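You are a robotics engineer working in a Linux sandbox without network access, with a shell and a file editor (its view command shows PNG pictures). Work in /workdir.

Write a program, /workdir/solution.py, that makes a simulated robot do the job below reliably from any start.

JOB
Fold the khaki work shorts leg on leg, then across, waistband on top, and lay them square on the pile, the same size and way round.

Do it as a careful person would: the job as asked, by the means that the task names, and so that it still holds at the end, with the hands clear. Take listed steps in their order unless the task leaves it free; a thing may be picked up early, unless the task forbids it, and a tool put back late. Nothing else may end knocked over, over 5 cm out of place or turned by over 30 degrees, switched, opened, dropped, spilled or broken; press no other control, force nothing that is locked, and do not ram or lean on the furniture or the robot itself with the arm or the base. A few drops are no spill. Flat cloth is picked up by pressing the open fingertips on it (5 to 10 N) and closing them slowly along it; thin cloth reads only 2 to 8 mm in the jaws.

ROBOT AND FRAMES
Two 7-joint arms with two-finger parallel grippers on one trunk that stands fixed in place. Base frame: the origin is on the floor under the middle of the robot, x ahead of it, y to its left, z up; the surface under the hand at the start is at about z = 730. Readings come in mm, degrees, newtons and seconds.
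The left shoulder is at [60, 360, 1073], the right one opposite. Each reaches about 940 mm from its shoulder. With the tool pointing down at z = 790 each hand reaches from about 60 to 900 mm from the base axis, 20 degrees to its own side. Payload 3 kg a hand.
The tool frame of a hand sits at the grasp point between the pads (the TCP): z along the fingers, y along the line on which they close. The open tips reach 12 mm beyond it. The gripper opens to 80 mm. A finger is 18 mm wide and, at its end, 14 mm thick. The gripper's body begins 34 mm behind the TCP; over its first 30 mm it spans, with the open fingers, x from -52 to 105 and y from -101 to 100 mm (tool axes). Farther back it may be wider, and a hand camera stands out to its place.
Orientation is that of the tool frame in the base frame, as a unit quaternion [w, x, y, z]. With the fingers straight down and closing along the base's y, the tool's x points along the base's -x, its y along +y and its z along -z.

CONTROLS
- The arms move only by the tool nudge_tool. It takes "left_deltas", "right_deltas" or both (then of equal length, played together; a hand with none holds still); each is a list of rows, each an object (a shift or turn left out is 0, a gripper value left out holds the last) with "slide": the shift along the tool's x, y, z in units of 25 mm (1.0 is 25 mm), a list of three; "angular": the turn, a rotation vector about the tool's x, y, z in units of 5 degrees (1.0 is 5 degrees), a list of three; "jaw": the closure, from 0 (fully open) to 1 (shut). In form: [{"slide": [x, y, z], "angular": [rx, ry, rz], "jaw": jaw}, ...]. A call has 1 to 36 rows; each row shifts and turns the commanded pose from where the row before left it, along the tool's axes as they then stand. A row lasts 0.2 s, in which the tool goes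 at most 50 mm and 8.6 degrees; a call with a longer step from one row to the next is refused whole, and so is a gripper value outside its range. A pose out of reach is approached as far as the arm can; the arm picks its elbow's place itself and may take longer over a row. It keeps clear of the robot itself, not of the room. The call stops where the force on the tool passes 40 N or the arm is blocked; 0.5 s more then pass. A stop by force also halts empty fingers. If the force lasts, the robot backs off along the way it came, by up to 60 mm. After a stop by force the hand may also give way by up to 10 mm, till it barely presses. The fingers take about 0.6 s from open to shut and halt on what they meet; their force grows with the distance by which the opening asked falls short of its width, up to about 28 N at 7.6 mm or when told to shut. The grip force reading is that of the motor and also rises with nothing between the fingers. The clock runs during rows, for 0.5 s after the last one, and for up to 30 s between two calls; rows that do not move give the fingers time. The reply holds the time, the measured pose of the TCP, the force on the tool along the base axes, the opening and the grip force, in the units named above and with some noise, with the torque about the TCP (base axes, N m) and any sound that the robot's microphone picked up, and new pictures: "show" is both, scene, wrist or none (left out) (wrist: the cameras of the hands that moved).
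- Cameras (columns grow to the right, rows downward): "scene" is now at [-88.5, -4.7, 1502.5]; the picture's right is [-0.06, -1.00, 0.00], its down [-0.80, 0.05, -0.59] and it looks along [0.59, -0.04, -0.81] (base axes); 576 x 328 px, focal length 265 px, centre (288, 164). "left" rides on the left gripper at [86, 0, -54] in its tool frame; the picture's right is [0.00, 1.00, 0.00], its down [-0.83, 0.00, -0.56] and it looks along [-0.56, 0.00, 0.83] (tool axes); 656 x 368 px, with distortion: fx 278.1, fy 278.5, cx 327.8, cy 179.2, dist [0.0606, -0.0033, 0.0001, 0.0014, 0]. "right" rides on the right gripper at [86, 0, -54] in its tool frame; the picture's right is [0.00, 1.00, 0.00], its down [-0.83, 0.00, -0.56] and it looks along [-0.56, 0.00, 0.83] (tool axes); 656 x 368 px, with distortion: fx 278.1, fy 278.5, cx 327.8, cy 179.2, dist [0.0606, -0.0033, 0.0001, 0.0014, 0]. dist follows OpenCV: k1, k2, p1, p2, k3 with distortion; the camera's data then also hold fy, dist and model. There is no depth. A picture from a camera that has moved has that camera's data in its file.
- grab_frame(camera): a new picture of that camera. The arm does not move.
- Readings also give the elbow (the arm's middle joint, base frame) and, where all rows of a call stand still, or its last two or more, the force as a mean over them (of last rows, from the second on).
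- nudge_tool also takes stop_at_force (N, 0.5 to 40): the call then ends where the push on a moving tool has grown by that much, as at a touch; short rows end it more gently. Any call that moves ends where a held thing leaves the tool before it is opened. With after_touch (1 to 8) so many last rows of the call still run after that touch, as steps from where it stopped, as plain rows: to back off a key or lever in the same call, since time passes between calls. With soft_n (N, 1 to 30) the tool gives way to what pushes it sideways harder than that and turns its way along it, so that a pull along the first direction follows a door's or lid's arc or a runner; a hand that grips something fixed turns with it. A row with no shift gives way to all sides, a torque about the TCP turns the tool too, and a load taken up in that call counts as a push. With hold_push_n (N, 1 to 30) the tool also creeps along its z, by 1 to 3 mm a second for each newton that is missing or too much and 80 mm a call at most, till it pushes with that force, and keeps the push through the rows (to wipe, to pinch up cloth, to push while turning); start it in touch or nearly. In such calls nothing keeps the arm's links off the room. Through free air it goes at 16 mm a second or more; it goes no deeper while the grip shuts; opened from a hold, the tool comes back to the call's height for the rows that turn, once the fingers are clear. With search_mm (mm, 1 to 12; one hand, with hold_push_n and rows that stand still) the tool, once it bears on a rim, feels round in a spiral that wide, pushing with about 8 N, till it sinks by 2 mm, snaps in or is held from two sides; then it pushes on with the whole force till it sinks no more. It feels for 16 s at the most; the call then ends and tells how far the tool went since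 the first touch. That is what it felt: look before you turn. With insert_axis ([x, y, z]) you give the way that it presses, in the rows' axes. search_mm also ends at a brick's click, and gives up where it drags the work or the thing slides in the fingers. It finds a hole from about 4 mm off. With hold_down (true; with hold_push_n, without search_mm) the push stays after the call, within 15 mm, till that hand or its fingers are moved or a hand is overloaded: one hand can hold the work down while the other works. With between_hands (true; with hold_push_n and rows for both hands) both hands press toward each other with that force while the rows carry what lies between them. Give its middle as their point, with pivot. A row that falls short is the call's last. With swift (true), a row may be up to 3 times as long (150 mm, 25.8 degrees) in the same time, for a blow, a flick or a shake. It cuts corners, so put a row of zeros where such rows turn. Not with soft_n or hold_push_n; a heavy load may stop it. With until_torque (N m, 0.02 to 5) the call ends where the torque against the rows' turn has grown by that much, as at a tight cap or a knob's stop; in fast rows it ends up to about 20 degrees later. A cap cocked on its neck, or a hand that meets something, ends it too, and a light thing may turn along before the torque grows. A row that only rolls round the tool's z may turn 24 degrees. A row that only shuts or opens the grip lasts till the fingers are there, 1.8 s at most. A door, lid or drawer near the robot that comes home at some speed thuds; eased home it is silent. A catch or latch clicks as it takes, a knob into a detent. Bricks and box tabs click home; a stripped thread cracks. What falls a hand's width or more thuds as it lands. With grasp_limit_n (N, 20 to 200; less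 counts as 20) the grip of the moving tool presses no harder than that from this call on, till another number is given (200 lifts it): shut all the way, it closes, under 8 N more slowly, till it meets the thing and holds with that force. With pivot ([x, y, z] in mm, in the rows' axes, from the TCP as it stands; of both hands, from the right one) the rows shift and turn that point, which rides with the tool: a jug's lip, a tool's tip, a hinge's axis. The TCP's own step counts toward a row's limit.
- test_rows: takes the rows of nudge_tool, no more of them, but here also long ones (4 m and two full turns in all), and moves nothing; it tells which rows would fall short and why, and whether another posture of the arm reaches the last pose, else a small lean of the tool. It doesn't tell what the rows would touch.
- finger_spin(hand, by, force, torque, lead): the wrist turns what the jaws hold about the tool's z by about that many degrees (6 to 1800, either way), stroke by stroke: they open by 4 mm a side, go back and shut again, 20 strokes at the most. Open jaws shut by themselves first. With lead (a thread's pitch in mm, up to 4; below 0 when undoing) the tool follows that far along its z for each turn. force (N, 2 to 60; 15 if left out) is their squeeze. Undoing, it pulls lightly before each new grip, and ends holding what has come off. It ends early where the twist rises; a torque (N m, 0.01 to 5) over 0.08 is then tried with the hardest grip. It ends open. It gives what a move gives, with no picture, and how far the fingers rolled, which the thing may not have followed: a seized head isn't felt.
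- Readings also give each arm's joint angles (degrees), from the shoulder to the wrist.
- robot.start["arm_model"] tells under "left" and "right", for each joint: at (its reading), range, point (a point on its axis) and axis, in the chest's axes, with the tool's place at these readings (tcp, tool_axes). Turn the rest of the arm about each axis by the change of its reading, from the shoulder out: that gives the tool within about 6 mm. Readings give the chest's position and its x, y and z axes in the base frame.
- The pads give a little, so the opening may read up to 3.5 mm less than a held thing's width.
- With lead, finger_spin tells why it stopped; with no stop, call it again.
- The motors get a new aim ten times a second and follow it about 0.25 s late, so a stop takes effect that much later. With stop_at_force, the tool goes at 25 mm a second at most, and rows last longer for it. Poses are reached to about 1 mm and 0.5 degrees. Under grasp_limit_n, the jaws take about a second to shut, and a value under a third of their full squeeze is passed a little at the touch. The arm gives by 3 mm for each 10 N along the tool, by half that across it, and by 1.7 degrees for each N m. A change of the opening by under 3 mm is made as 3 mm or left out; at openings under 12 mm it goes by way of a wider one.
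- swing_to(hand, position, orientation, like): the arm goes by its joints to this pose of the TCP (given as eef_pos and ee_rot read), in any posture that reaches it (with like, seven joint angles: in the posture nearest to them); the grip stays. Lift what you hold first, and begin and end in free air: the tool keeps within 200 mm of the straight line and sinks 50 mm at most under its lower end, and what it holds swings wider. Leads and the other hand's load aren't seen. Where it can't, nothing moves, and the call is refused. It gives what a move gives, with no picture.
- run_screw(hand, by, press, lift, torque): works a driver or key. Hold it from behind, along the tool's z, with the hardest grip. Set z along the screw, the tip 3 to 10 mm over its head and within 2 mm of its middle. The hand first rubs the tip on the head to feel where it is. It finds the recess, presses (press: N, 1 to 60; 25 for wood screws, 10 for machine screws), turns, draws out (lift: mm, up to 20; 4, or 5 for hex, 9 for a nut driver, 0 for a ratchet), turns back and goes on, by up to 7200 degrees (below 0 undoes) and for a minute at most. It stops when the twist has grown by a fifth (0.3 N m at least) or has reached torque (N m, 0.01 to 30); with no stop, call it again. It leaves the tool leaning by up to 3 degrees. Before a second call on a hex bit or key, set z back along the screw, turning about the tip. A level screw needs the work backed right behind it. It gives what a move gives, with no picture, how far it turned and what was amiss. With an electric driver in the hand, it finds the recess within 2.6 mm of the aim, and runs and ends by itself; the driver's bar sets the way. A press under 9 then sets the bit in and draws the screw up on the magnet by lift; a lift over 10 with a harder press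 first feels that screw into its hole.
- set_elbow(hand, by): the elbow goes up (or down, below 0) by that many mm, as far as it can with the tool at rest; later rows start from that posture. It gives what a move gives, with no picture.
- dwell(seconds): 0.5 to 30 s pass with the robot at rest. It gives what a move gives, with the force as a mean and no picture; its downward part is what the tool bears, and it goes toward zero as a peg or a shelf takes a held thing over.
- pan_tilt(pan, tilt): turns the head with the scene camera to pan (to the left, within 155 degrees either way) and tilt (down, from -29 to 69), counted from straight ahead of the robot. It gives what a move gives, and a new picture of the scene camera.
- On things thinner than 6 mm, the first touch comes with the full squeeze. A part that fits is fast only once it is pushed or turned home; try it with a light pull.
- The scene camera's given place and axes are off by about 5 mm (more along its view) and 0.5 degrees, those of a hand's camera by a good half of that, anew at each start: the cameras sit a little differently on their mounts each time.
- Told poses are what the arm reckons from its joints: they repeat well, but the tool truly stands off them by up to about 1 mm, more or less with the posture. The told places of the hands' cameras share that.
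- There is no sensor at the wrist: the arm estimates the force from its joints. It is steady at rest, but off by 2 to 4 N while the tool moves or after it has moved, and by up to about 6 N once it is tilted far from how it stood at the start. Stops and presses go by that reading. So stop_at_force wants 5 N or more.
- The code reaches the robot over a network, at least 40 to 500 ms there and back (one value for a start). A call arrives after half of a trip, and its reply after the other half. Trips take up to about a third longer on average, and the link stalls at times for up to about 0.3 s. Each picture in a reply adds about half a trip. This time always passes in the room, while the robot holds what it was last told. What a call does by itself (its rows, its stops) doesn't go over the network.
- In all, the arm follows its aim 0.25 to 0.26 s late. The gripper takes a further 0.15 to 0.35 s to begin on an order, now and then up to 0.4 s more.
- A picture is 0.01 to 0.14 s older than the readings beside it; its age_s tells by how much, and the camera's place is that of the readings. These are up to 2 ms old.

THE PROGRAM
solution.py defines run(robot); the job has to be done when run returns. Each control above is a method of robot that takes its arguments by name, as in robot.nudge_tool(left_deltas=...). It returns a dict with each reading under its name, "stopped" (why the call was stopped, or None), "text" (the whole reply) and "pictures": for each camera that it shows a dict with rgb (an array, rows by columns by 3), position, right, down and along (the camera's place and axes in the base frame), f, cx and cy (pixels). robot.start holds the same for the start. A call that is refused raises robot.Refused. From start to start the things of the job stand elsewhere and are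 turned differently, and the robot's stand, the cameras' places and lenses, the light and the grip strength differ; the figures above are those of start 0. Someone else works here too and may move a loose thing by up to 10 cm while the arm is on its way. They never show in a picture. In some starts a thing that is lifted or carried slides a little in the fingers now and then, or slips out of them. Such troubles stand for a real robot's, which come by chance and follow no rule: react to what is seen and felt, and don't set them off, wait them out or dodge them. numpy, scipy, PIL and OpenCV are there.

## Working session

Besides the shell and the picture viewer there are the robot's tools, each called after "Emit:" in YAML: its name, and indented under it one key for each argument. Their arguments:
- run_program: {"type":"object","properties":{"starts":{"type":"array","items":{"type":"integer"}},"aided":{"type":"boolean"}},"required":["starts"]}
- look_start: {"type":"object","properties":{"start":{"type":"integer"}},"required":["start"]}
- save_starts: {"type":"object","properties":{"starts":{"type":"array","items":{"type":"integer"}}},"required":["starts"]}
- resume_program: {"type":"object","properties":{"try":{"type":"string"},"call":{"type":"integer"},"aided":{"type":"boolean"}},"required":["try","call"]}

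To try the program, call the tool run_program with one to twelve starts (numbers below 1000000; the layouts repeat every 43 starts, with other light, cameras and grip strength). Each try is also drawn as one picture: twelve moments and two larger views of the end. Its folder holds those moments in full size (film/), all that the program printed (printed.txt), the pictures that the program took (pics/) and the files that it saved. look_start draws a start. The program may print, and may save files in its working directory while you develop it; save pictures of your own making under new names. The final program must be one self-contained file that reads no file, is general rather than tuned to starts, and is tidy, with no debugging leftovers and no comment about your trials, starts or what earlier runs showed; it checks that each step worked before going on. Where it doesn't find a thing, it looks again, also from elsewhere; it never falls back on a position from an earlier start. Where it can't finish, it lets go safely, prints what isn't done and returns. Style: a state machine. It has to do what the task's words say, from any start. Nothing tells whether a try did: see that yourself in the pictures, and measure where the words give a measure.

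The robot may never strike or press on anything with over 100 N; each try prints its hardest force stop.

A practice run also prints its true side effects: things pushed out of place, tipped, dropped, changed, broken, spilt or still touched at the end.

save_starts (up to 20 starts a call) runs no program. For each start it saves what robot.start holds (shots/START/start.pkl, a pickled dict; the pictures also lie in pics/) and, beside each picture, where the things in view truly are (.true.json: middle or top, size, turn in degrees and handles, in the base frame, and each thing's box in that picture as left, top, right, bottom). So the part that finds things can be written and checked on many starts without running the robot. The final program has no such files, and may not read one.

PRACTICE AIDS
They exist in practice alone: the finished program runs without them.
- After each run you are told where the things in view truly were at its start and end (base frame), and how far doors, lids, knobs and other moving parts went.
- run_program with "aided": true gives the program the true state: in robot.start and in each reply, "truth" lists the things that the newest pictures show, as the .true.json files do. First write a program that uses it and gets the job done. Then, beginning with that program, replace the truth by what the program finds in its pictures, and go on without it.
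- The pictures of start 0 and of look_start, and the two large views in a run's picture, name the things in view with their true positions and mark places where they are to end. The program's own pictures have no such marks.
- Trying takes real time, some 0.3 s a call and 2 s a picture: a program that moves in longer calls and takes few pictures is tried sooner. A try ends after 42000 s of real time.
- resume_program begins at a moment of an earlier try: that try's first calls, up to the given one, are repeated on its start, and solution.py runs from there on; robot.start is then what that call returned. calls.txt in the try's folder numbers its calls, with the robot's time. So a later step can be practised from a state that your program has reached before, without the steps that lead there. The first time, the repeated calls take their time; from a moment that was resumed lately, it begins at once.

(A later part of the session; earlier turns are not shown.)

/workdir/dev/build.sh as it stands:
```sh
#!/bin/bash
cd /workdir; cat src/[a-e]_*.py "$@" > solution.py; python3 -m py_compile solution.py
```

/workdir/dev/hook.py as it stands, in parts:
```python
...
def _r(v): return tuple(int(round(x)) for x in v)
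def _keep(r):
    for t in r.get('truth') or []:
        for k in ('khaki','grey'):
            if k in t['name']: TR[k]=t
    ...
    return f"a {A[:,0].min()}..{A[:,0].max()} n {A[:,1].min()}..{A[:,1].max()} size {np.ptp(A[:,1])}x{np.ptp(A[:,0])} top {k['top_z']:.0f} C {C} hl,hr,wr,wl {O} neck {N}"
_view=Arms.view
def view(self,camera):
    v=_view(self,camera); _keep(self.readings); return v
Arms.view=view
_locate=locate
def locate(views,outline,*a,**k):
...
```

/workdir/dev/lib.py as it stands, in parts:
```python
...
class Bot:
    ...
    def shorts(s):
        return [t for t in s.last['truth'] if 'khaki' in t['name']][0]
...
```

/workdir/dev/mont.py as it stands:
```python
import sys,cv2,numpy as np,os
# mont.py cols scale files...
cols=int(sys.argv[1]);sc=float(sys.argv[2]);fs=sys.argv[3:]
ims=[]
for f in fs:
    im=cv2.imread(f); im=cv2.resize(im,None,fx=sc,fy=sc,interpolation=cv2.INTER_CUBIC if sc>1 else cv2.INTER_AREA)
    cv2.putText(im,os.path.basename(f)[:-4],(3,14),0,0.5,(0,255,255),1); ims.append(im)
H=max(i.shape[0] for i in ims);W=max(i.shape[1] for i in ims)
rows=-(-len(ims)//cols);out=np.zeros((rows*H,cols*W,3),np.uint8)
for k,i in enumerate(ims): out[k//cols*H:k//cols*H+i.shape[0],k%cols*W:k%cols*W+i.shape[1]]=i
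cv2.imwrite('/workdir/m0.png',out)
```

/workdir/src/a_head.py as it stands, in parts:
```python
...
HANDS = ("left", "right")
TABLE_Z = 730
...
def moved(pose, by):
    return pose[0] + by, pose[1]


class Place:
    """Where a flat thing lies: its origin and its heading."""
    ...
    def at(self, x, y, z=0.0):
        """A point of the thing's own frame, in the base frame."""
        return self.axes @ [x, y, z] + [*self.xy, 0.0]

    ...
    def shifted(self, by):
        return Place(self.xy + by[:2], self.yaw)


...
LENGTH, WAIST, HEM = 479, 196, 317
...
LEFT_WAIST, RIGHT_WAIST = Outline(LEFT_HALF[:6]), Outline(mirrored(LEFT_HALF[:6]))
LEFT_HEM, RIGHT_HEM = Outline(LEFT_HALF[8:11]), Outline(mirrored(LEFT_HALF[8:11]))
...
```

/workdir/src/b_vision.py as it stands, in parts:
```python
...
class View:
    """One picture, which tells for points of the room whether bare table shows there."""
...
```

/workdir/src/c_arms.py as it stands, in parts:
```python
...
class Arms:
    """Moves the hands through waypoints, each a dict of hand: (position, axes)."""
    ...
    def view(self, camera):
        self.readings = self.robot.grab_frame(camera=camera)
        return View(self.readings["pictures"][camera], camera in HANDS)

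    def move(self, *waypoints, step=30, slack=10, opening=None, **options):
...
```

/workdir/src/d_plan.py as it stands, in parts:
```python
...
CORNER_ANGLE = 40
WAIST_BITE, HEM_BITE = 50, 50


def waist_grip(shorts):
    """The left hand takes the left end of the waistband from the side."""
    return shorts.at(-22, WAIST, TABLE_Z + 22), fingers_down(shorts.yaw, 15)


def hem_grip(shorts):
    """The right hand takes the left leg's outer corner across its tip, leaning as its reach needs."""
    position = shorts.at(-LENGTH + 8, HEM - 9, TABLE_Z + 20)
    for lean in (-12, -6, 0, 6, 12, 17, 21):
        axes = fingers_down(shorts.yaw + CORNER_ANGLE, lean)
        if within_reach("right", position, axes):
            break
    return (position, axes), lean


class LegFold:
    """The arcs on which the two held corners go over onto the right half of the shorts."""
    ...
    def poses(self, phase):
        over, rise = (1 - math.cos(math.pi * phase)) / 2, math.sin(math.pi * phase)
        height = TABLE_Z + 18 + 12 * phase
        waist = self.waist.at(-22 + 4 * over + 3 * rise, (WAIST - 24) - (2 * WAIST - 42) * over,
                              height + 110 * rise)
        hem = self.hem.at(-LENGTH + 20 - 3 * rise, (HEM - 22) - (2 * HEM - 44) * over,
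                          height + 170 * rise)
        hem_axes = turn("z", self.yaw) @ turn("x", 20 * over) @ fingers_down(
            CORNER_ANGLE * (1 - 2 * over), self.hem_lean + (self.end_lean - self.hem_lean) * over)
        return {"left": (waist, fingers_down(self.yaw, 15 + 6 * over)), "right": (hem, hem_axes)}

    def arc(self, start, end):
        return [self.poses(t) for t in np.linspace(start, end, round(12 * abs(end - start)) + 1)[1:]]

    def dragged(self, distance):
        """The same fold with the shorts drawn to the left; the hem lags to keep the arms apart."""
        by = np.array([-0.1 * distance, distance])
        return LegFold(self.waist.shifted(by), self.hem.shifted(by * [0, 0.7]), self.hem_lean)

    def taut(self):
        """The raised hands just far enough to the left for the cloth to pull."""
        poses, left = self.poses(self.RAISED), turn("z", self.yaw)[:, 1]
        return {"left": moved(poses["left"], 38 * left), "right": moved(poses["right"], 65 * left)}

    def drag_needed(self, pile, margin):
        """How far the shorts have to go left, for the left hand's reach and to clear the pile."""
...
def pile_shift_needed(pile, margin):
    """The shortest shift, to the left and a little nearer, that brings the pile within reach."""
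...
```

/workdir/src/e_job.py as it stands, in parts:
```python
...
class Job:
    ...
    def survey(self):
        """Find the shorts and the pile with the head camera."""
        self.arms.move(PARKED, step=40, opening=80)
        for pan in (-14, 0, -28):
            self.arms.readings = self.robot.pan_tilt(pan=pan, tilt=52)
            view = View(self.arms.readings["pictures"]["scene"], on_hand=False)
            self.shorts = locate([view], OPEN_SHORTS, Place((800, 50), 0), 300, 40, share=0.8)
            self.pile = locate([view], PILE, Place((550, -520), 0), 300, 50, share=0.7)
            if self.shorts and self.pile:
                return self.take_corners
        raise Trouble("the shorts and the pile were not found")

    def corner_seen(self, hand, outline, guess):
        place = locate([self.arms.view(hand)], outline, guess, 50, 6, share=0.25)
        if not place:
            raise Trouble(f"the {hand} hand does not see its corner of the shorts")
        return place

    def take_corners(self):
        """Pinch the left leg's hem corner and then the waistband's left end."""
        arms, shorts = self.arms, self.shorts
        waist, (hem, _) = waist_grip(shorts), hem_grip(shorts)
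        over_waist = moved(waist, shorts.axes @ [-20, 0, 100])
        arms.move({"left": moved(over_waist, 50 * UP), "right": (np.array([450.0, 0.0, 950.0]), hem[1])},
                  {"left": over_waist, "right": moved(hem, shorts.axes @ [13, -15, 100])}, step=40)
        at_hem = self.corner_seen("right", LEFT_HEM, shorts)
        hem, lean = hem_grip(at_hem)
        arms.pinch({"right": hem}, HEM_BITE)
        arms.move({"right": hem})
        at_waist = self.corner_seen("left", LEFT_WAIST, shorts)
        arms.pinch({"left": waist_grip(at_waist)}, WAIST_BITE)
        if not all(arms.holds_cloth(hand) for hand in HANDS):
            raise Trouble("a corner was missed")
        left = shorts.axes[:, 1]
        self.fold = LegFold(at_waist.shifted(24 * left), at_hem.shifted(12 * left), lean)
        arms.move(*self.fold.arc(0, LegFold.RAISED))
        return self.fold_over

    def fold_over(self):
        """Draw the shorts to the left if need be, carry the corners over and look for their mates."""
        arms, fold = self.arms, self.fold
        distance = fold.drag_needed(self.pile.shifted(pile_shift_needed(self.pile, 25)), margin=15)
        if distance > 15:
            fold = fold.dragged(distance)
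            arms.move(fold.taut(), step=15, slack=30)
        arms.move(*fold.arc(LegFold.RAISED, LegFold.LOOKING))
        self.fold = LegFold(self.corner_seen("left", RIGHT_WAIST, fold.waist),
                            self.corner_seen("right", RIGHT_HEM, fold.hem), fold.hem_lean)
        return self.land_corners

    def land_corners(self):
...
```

Emit:
run_program:
  starts: [3,5,2]
  aided: true

```text
start 3: the program crashed; ended at 13 s after 4 calls; force stops 0; side effects: none; picture: runs/024_start3/film.png
truly, at the start (base frame, mm): khaki work shorts middle [533.0, -80.0, 733.0], its own corners (two of the hem, then the upper outer ends) [[279.0, 224.0, 737.0], [312.0, -409.0, 736.0], [785.0, -265.0, 737.0], [763.0, 127.0, 741.0]], the middle of its top edge [775.0, -67.0, 732.0], 100% lying open; folded grey shorts middle [584.0, -673.0, 754.0], turned -93.0 degrees; folded blue shorts middle [575.0, -669.0, 738.0], turned -96.0 degrees
truly, at the end (base frame, mm): khaki work shorts middle [533.0, -80.0, 733.0], its own corners (two of the hem, then the upper outer ends) [[279.0, 224.0, 737.0], [312.0, -409.0, 736.0], [785.0, -265.0, 737.0], [763.0, 127.0, 741.0]], the middle of its top edge [775.0, -67.0, 732.0], 100% lying open
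   PILE (577, -643) -3.5 sh 0.94
   LEFT_HEM (773, -66) 2.9 sh 1.00 err (0, 2) moved (1, -11)
Traceback (most recent call last):
  File "solution.py", line 586, in run
    Job(robot).run()
    ~~~~~~~~~~~~~~^^
  File "solution.py", line 435, in run
    state = state()
  File "solution.py", line 628, in g
    n=f(self); r=self.arms.readings
  File "solution.py", line 464, in take_corners
    arms.pinch({"right": hem}, HEM_BITE)
    ~~~~~~~~~~^^^^^^^^^^^^^^^^^^^^^^^^^^
  File "solution.py", line 290, in pinch
    self.move({hand: moved(pose, 35 * UP) for hand, pose in poses.items()}, opening=opening)
    ~~~~~~~~~^^^^^^^^^^^^^^^^^^^^^^^^^^^^^^^^^^^^^^^^^^^^^^^^^^^^^^^^^^^^^^^^^^^^^^^^^^^^^^^
  File "solution.py", line 246, in move
    path = self._path(waypoints, step)
  File "solution.py", line 259, in _path
    path = [{hand: self.pose(hand) for hand in waypoints[0]}]
                   ~~~~~~~~~^^^^^^
  File "solution.py", line 234, in pose
    w, x, y, z = self.readings[hand + "_ee_rot"]
                 ~~~~~~~~~~~~~^^^^^^^^^^^^^^^^^^
KeyError: 'right_ee_rot'

start 5: the program crashed; ended at 9 s after 4 calls; force stops 0; side effects: none; picture: runs/024_start5/film.png
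truly, at the start (base frame, mm): khaki work shorts middle [617.0, 83.0, 733.0], its own corners (two of the hem, then the upper outer ends) [[361.0, 385.0, 736.0], [399.0, -248.0, 736.0], [870.0, -100.0, 737.0], [846.0, 292.0, 741.0]], the middle of its top edge [859.0, 98.0, 732.0], 100% lying open; folded grey shorts middle [561.0, -528.0, 754.0], turned -96.0 degrees; folded blue shorts middle [555.0, -521.0, 738.0], turned -99.0 degrees
truly, at the end (base frame, mm): khaki work shorts middle [617.0, 83.0, 733.0], its own corners (two of the hem, then the upper outer ends) [[361.0, 385.0, 736.0], [399.0, -248.0, 736.0], [870.0, -100.0, 737.0], [846.0, 292.0, 741.0]], the middle of its top edge [859.0, 98.0, 732.0], 100% lying open
   PILE (550, -518) -6.3 sh 0.98
   LEFT_HEM (861, 95) 3.3 sh 0.93 err (3, -1) moved (5, -2)
Traceback (most recent call last):
  File "solution.py", line 586, in run
    Job(robot).run()
    ~~~~~~~~~~~~~~^^
  File "solution.py", line 435, in run
    state = state()
  File "solution.py", line 628, in g
    n=f(self); r=self.arms.readings
  File "solution.py", line 464, in take_corners
    arms.pinch({"right": hem}, HEM_BITE)
    ~~~~~~~~~~^^^^^^^^^^^^^^^^^^^^^^^^^^
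  File "solution.py", line 290, in pinch
    self.move({hand: moved(pose, 35 * UP) for hand, pose in poses.items()}, opening=opening)
    ~~~~~~~~~^^^^^^^^^^^^^^^^^^^^^^^^^^^^^^^^^^^^^^^^^^^^^^^^^^^^^^^^^^^^^^^^^^^^^^^^^^^^^^^
  File "solution.py", line 246, in move
    path = self._path(waypoints, step)
  File "solution.py", line 259, in _path
    path = [{hand: self.pose(hand) for hand in waypoints[0]}]
                   ~~~~~~~~~^^^^^^
  File "solution.py", line 234, in pose
    w, x, y, z = self.readings[hand + "_ee_rot"]
                 ~~~~~~~~~~~~~^^^^^^^^^^^^^^^^^^
KeyError: 'right_ee_rot'

start 2: the program crashed; ended at 10 s after 4 calls; force stops 0; side effects: none; picture: runs/024_start2/film.png
truly, at the start (base frame, mm): khaki work shorts middle [533.0, 20.0, 733.0], its own corners (two of the hem, then the upper outer ends) [[279.0, 324.0, 737.0], [312.0, -309.0, 736.0], [785.0, -165.0, 737.0], [763.0, 227.0, 741.0]], the middle of its top edge [775.0, 33.0, 732.0], 100% lying open; folded grey shorts middle [580.0, -552.0, 754.0], turned -99.0 degrees; folded blue shorts middle [576.0, -544.0, 738.0], turned -102.0 degrees
truly, at the end (base frame, mm): khaki work shorts middle [533.0, 20.0, 733.0], its own corners (two of the hem, then the upper outer ends) [[279.0, 324.0, 737.0], [312.0, -309.0, 736.0], [785.0, -165.0, 737.0], [763.0, 227.0, 741.0]], the middle of its top edge [775.0, 33.0, 732.0], 100% lying open
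   PILE (585, -563) -9.1 sh 1.00
   LEFT_HEM (772, 36) 2.8 sh 1.00 err (-1, 5) moved (-14, 10)
Traceback (most recent call last):
  File "solution.py", line 586, in run
    Job(robot).run()
    ~~~~~~~~~~~~~~^^
  File "solution.py", line 435, in run
    state = state()
  File "solution.py", line 628, in g
    n=f(self); r=self.arms.readings
  File "solution.py", line 464, in take_corners
    arms.pinch({"right": hem}, HEM_BITE)
    ~~~~~~~~~~^^^^^^^^^^^^^^^^^^^^^^^^^^
  File "solution.py", line 290, in pinch
    self.move({hand: moved(pose, 35 * UP) for hand, pose in poses.items()}, opening=opening)
    ~~~~~~~~~^^^^^^^^^^^^^^^^^^^^^^^^^^^^^^^^^^^^^^^^^^^^^^^^^^^^^^^^^^^^^^^^^^^^^^^^^^^^^^^
  File "solution.py", line 246, in move
    path = self._path(waypoints, step)
  File "solution.py", line 259, in _path
    path = [{hand: self.pose(hand) for hand in waypoints[0]}]
                   ~~~~~~~~~^^^^^^
  File "solution.py", line 234, in pose
    w, x, y, z = self.readings[hand + "_ee_rot"]
                 ~~~~~~~~~~~~~^^^^^^^^^^^^^^^^^^
KeyError: 'right_ee_rot'
```

```bash
cd /workdir; python3 - <<'E'
s=open('src/c_arms.py').read()
s=s.replace("""        self.readings = self.robot.grab_frame(camera=camera)
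        return View(self.readings["pictures"][camera], camera in HANDS)
""","""        return View(self.robot.grab_frame(camera=camera)["pictures"][camera], camera in HANDS)
""")
open('src/c_arms.py','w').write(s)
s=open('src/e_job.py').read()
s=s.replace("""            self.arms.readings = self.robot.pan_tilt(pan=pan, tilt=52)
            view = View(self.arms.readings["pictures"]["scene"], on_hand=False)
""","""            view = View(self.robot.pan_tilt(pan=pan, tilt=52)["pictures"]["scene"], on_hand=False)
""")
open('src/e_job.py','w').write(s)
s=open('dev/hook.py').read()
s=s.replace("""_view=Arms.view
def view(self,camera):
    v=_view(self,camera); _keep(self.readings); return v
Arms.view=view
""","""class Spy:
    def __init__(s,r): s._r=r; s.start=r.start; s.Refused=r.Refused
    def __getattr__(s,n):
        def f(**k):
            r=getattr(s._r,n)(**k); _keep(r); return r
        return f
_run=run
def run(robot):
    try: _run(Spy(robot))
    except Exception as e:
        import traceback; print('EXC',repr(e),[(f.name,f.lineno) for f in traceback.extract_tb(e.__traceback__)][3:])
""")
open('dev/hook.py','w').write(s)
E
dev/build.sh dev/hook.py
```

```text
(no output)
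```

Emit:
run_program:
  starts: [3,5]
  aided: true

```text
start 3: the program ran to its end; ended at 9 s after 3 calls; force stops 0; side effects: none; picture: runs/025_start3/film.png
truly, at the start (base frame, mm): khaki work shorts middle [533.0, -80.0, 733.0], its own corners (two of the hem, then the upper outer ends) [[279.0, 224.0, 737.0], [312.0, -409.0, 736.0], [785.0, -265.0, 737.0], [763.0, 127.0, 741.0]], the middle of its top edge [775.0, -67.0, 732.0], 100% lying open; folded grey shorts middle [584.0, -673.0, 754.0], turned -93.0 degrees; folded blue shorts middle [575.0, -669.0, 738.0], turned -96.0 degrees
truly, at the end (base frame, mm): khaki work shorts middle [533.0, -80.0, 733.0], its own corners (two of the hem, then the upper outer ends) [[279.0, 224.0, 737.0], [312.0, -409.0, 736.0], [785.0, -265.0, 737.0], [763.0, 127.0, 741.0]], the middle of its top edge [775.0, -67.0, 732.0], 100% lying open
   PILE (577, -643) -3.5 sh 0.94 err (-7, 30) -0.5
EXC Trouble('the left hand did not get to [721. 140. 852.]') [('g', 633), ('take_corners', 458), ('move', 254)]

start 5: the program ran to its end; ended at 43 s after 22 calls; force stops 0; side effects: work shorts is still touched; picture: runs/025_start5/film.png
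truly, at the start (base frame, mm): khaki work shorts middle [617.0, 83.0, 733.0], its own corners (two of the hem, then the upper outer ends) [[361.0, 385.0, 736.0], [399.0, -248.0, 736.0], [870.0, -100.0, 737.0], [846.0, 292.0, 741.0]], the middle of its top edge [859.0, 98.0, 732.0], 100% lying open; folded grey shorts middle [561.0, -528.0, 754.0], turned -96.0 degrees; folded blue shorts middle [555.0, -521.0, 738.0], turned -99.0 degrees
truly, at the end (base frame, mm): khaki work shorts middle [642.0, 20.0, 746.0], its own corners (two of the hem, then the upper outer ends) [[449.0, -155.0, 819.0], [440.0, -199.0, 735.0], [889.0, 4.0, 736.0], [877.0, 50.0, 805.0]], the middle of its top edge [856.0, 192.0, 744.0], 51% lying open; folded grey shorts middle [561.0, -528.0, 754.0], turned -96.0 degrees; folded blue shorts middle [555.0, -521.0, 738.0], turned -99.0 degrees
   PILE (550, -518) -6.5 sh 0.98 err (-11, 10) -0.5
   LEFT_HEM (861, 95) 3.3 sh 0.95 err (3, -1) moved (6, -2)
   LEFT_WAIST (840, 108) 3.2 sh 0.75 err (-2, -1) moved (-14, 12)
take_corners 34.2 w 6.6 3.3
   RIGHT_WAIST (844, 202) 11.3 sh 0.43 err (-7, 5) moved (41, -17)
   RIGHT_HEM (852, 196) 11.0 sh 1.00 err (2, -8) moved (42, -33)
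fold_over 40.7 w 3.3 3.3
EXC Trouble('the left hand did not get to [861.  23. 760.]') [('land_corners', 487), ('move', 254)]
```

```bash
cd /workdir; python3 dev/mont.py 3 0.7 $(ls runs/025_start3/film/* | tail -1) $(ls runs/025_start5/film/* | sed -n '4,11p')
```

```text
(no output)
```

View /workdir/m0.png

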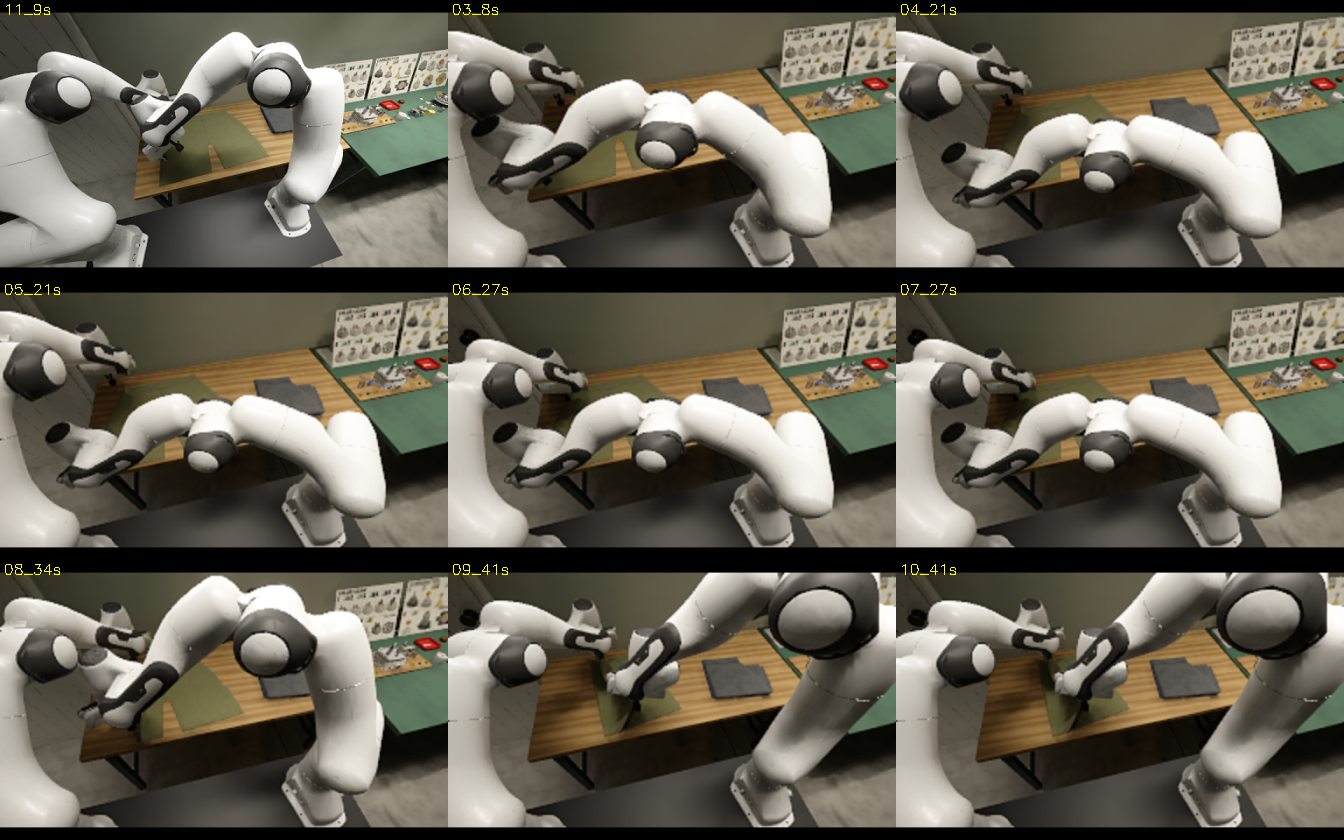

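```bash
cd /workdir; python3 - <<'E'
s=open('src/d_plan.py').read()
s=s.replace("WAIST_BITE, HEM_BITE = 50, 50","WAIST_BITE, HEM_BITE = 50, 50\nWAIST_INSET = 32")
s=s.replace("shorts.at(-22, WAIST, TABLE_Z + 22)","shorts.at(-WAIST_INSET, WAIST, TABLE_Z + 22)")
s=s.replace("self.waist.at(-22 + 4 * over","self.waist.at(-WAIST_INSET + 4 * over")
s=s.replace('''        """The same fold with the shorts drawn to the left; the hem lags to keep the arms apart."""
        by = np.array([-0.1 * distance, distance])
        return LegFold(self.waist.shifted(by), self.hem.shifted(by * [0, 0.7]), self.hem_lean)
''','''        """The same fold with the shorts drawn to the left and a little nearer.

        The hem goes only part of the way, which keeps the arms apart and turns the shorts.
        """
        by = np.array([-0.25 * distance, distance])
        twist = math.degrees(0.4 * distance / LENGTH)
        waist, hem = (Place(place.xy + by, place.yaw + twist) for place in (self.waist, self.hem))
        return LegFold(waist, hem, self.hem_lean)
''')
s=s.replace('38 * left), "right": moved(poses["right"], 65 * left)','62 * left), "right": moved(poses["right"], 90 * left)')
s=s.replace("for lean in (-12, -6, 0,","for lean in (-6, 0,")
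open('src/d_plan.py','w').write(s)
s=open('src/e_job.py').read()
s=s.replace("np.array([450.0, 0.0, 950.0])","np.array([390.0, -50.0, 930.0])")
s=s.replace("""        distance = fold.drag_needed(self.pile.shifted(pile_shift_needed(self.pile, 25)), margin=15)
        if distance > 15:
            fold = fold.dragged(distance)
            arms.move(fold.taut(), step=15, slack=30)
        arms.move(*fold.arc(LegFold.RAISED, LegFold.LOOKING))
        self.fold = LegFold(self.corner_seen("left", RIGHT_WAIST, fold.waist),
                            self.corner_seen("right", RIGHT_HEM, fold.hem), fold.hem_lean)
        return self.land_corners
""","""        pile = self.pile.shifted(pile_shift_needed(self.pile, 25))
        distance = fold.drag_needed(pile, margin=15)
        if distance > 10:
            fold = fold.dragged(distance)
            arms.move(fold.taut(), step=15, slack=50)
        arms.move(*fold.arc(LegFold.RAISED, LegFold.LOOKING))
        fold = self.fold = LegFold(self.corner_seen("left", RIGHT_WAIST, fold.waist),
                                   self.corner_seen("right", RIGHT_HEM, fold.hem), fold.hem_lean)
        if fold.drag_needed(pile, margin=-10) == 0:
            return self.land_corners
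        arms.move(*fold.arc(LegFold.LOOKING, LegFold.RAISED))
        return self.fold_over
""")
s=s.replace("guess, 50, 6, share=0.25","guess, 60, 10, share=0.25")
open('src/e_job.py','w').write(s)
s=open('dev/hook.py').read()
s=s.replace("r=getattr(s._r,n)(**k); _keep(r); return r","""r=getattr(s._r,n)(**k); _keep(r)
            x=[l[:230] for l in r['text'].splitlines() if any(w in l for w in ('short','stop','reach','clear','sound','blocked')) and 'shorts' not in l]
            if x: print('   !',r.get('clock'),x)
            return r""")
s+='''_taut=LegFold.taut
def taut(self):
    p=_taut(self); print('   taut',_r(p['left'][0]),_r(p['right'][0]),'plan',_r(self.waist.xy),round(self.yaw,1)); return p
LegFold.taut=taut
'''
open('dev/hook.py','w').write(s)
E
dev/build.sh dev/hook.py
```

```text
(no output)
```

Emit:
run_program:
  starts: [3,5]
  aided: true

```text
start 3: the program ran to its end; ended at 147 s after 62 calls; force stops 0; side effects: none; picture: runs/026_start3/film.png
truly, at the start (base frame, mm): khaki work shorts middle [533.0, -80.0, 733.0], its own corners (two of the hem, then the upper outer ends) [[279.0, 224.0, 737.0], [312.0, -409.0, 736.0], [785.0, -265.0, 737.0], [763.0, 127.0, 741.0]], the middle of its top edge [775.0, -67.0, 732.0], 100% lying open; folded grey shorts middle [584.0, -673.0, 754.0], turned -93.0 degrees; folded blue shorts middle [575.0, -669.0, 738.0], turned -96.0 degrees
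truly, at the end (base frame, mm): khaki work shorts middle [552.0, -650.0, 778.0], its own corners (two of the hem, then the upper outer ends) [[517.0, -795.0, 774.0], [637.0, -814.0, 764.0], [689.0, -702.0, 765.0], [720.0, -680.0, 779.0]], the middle of its top edge [699.0, -510.0, 765.0], 31% lying open; folded grey shorts middle [589.0, -667.0, 754.0], turned -91.0 degrees; folded blue shorts middle [581.0, -667.0, 738.0], turned -94.0 degrees
   PILE (577, -643) -3.5 sh 0.94 err (-7, 30) -0.5
   LEFT_HEM (774, -64) 3.1 sh 1.00 err (0, 3) moved (1, -11)
   LEFT_WAIST (760, -58) 2.8 sh 0.79 err (1, -3) moved (-13, -5)
take_corners 36.4 w 3.1 2.5
   taut (679, 216, 847) (251, 225, 899) plan (731, 76) 11.0
   RIGHT_WAIST (764, 88) 8.4 sh 0.33 err (3, -3) moved (34, 13)
   RIGHT_HEM (741, 96) 14.7 sh 1.00 err (2, 0) moved (40, -6)
fold_over 47.9 w 3.1 2.5
   taut (699, 257, 847) (227, 227, 899) plan (757, 118) 14.7
   RIGHT_WAIST (767, 173) 20.4 sh 0.40 err (36, 48) moved (45, 64)
   RIGHT_HEM (752, 139) 14.3 sh 1.00 err (1, 0) moved (4, 25)
fold_over 54.0 w 3.1 2.5
   PILE (582, -671) -3.7 sh 0.99 err (-2, 2) -0.7
   PILE (549, -553) -3.8 sh 0.99 err (-2, 1) 0.2
   HALVED_SHORTS (752, 135) 14.1 sh 0.91 TRUE yaw 13.5 at (752, 132) wl-wr (14, 19, 11) hl-hr (31, 12, 12) neck (1, 0, 735) top 761
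take_across 107.4 w 7.4 8.5
RESULT 128.0 a -135..131 n -146..167 size 313x266 top 822 C [(-135, 144, 797), (-124, -131, 784), (52, -146, 764), (108, 167, 770)] hl,hr,wr,wl [(-68, -130, 774), (52, -146, 764), (100, -32, 765), (131, -9, 778)] neck (105, 160, 765)
   FULL_PILE (584, -665) 0.3 sh 0.65 err (-5, 2) 1.3

start 5: the program ran to its end; ended at 45 s after 23 calls; force stops 0; side effects: work shorts is still touched; picture: runs/026_start5/film.png
truly, at the start (base frame, mm): khaki work shorts middle [617.0, 83.0, 733.0], its own corners (two of the hem, then the upper outer ends) [[361.0, 385.0, 736.0], [399.0, -248.0, 736.0], [870.0, -100.0, 737.0], [846.0, 292.0, 741.0]], the middle of its top edge [859.0, 98.0, 732.0], 100% lying open; folded grey shorts middle [561.0, -528.0, 754.0], turned -96.0 degrees; folded blue shorts middle [555.0, -521.0, 738.0], turned -99.0 degrees
truly, at the end (base frame, mm): khaki work shorts middle [609.0, 143.0, 762.0], its own corners (two of the hem, then the upper outer ends) [[346.0, 260.0, 894.0], [431.0, -189.0, 735.0], [872.0, 23.0, 736.0], [830.0, 318.0, 839.0]], the middle of its top edge [836.0, 214.0, 732.0], 75% lying open
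   PILE (550, -518) -6.5 sh 0.98 err (-11, 10) -0.5
   LEFT_HEM (860, 94) 3.1 sh 0.95 err (3, 0) moved (6, -1)
   LEFT_WAIST (841, 107) 3.3 sh 0.79 err (-3, -1) moved (-14, 11)
take_corners 34.5 w 6.2 3.3
   taut (770, 352, 847) (347, 366, 899) plan (820, 211) 10.4
   RIGHT_WAIST (845, 217) 6.2 sh 0.39 err (-6, -1) moved (22, 6)
   RIGHT_HEM (830, 218) 12.7 sh 1.00 err (2, -8) moved (31, -11)
fold_over 43.7 w 3.5 3.3
   taut (783, 387, 847) (317, 365, 899) plan (837, 247) 14.0
   ! 44.7 ['right hand out of reach, approached as far as the arm can: row 1 (row 1: the arm would meet the other arm; short by 14.0 mm and 0.0 degrees)']
EXC Trouble('the left hand did not get to [783. 387. 847.]') [('g', 646), ('fold_over', 486), ('move', 254)]
```

```bash
cd /workdir; ls runs/026_start3/pics | grep png | tr '\n' ' '; python3 dev/mont.py 3 0.7 $(ls runs/026_start3/pics/*_{left,right}.png | sort | sed -n '5,16p')
```

```text
000_left.png 000_right.png 000_scene.png 002_scene.png 004_right.png 013_left.png 026_left.png 027_right.png 033_left.png 034_right.png 042_right.png 050_right.png 053_left.png 054_right.png 066_right.png 074_right.png 080_right.png 
```

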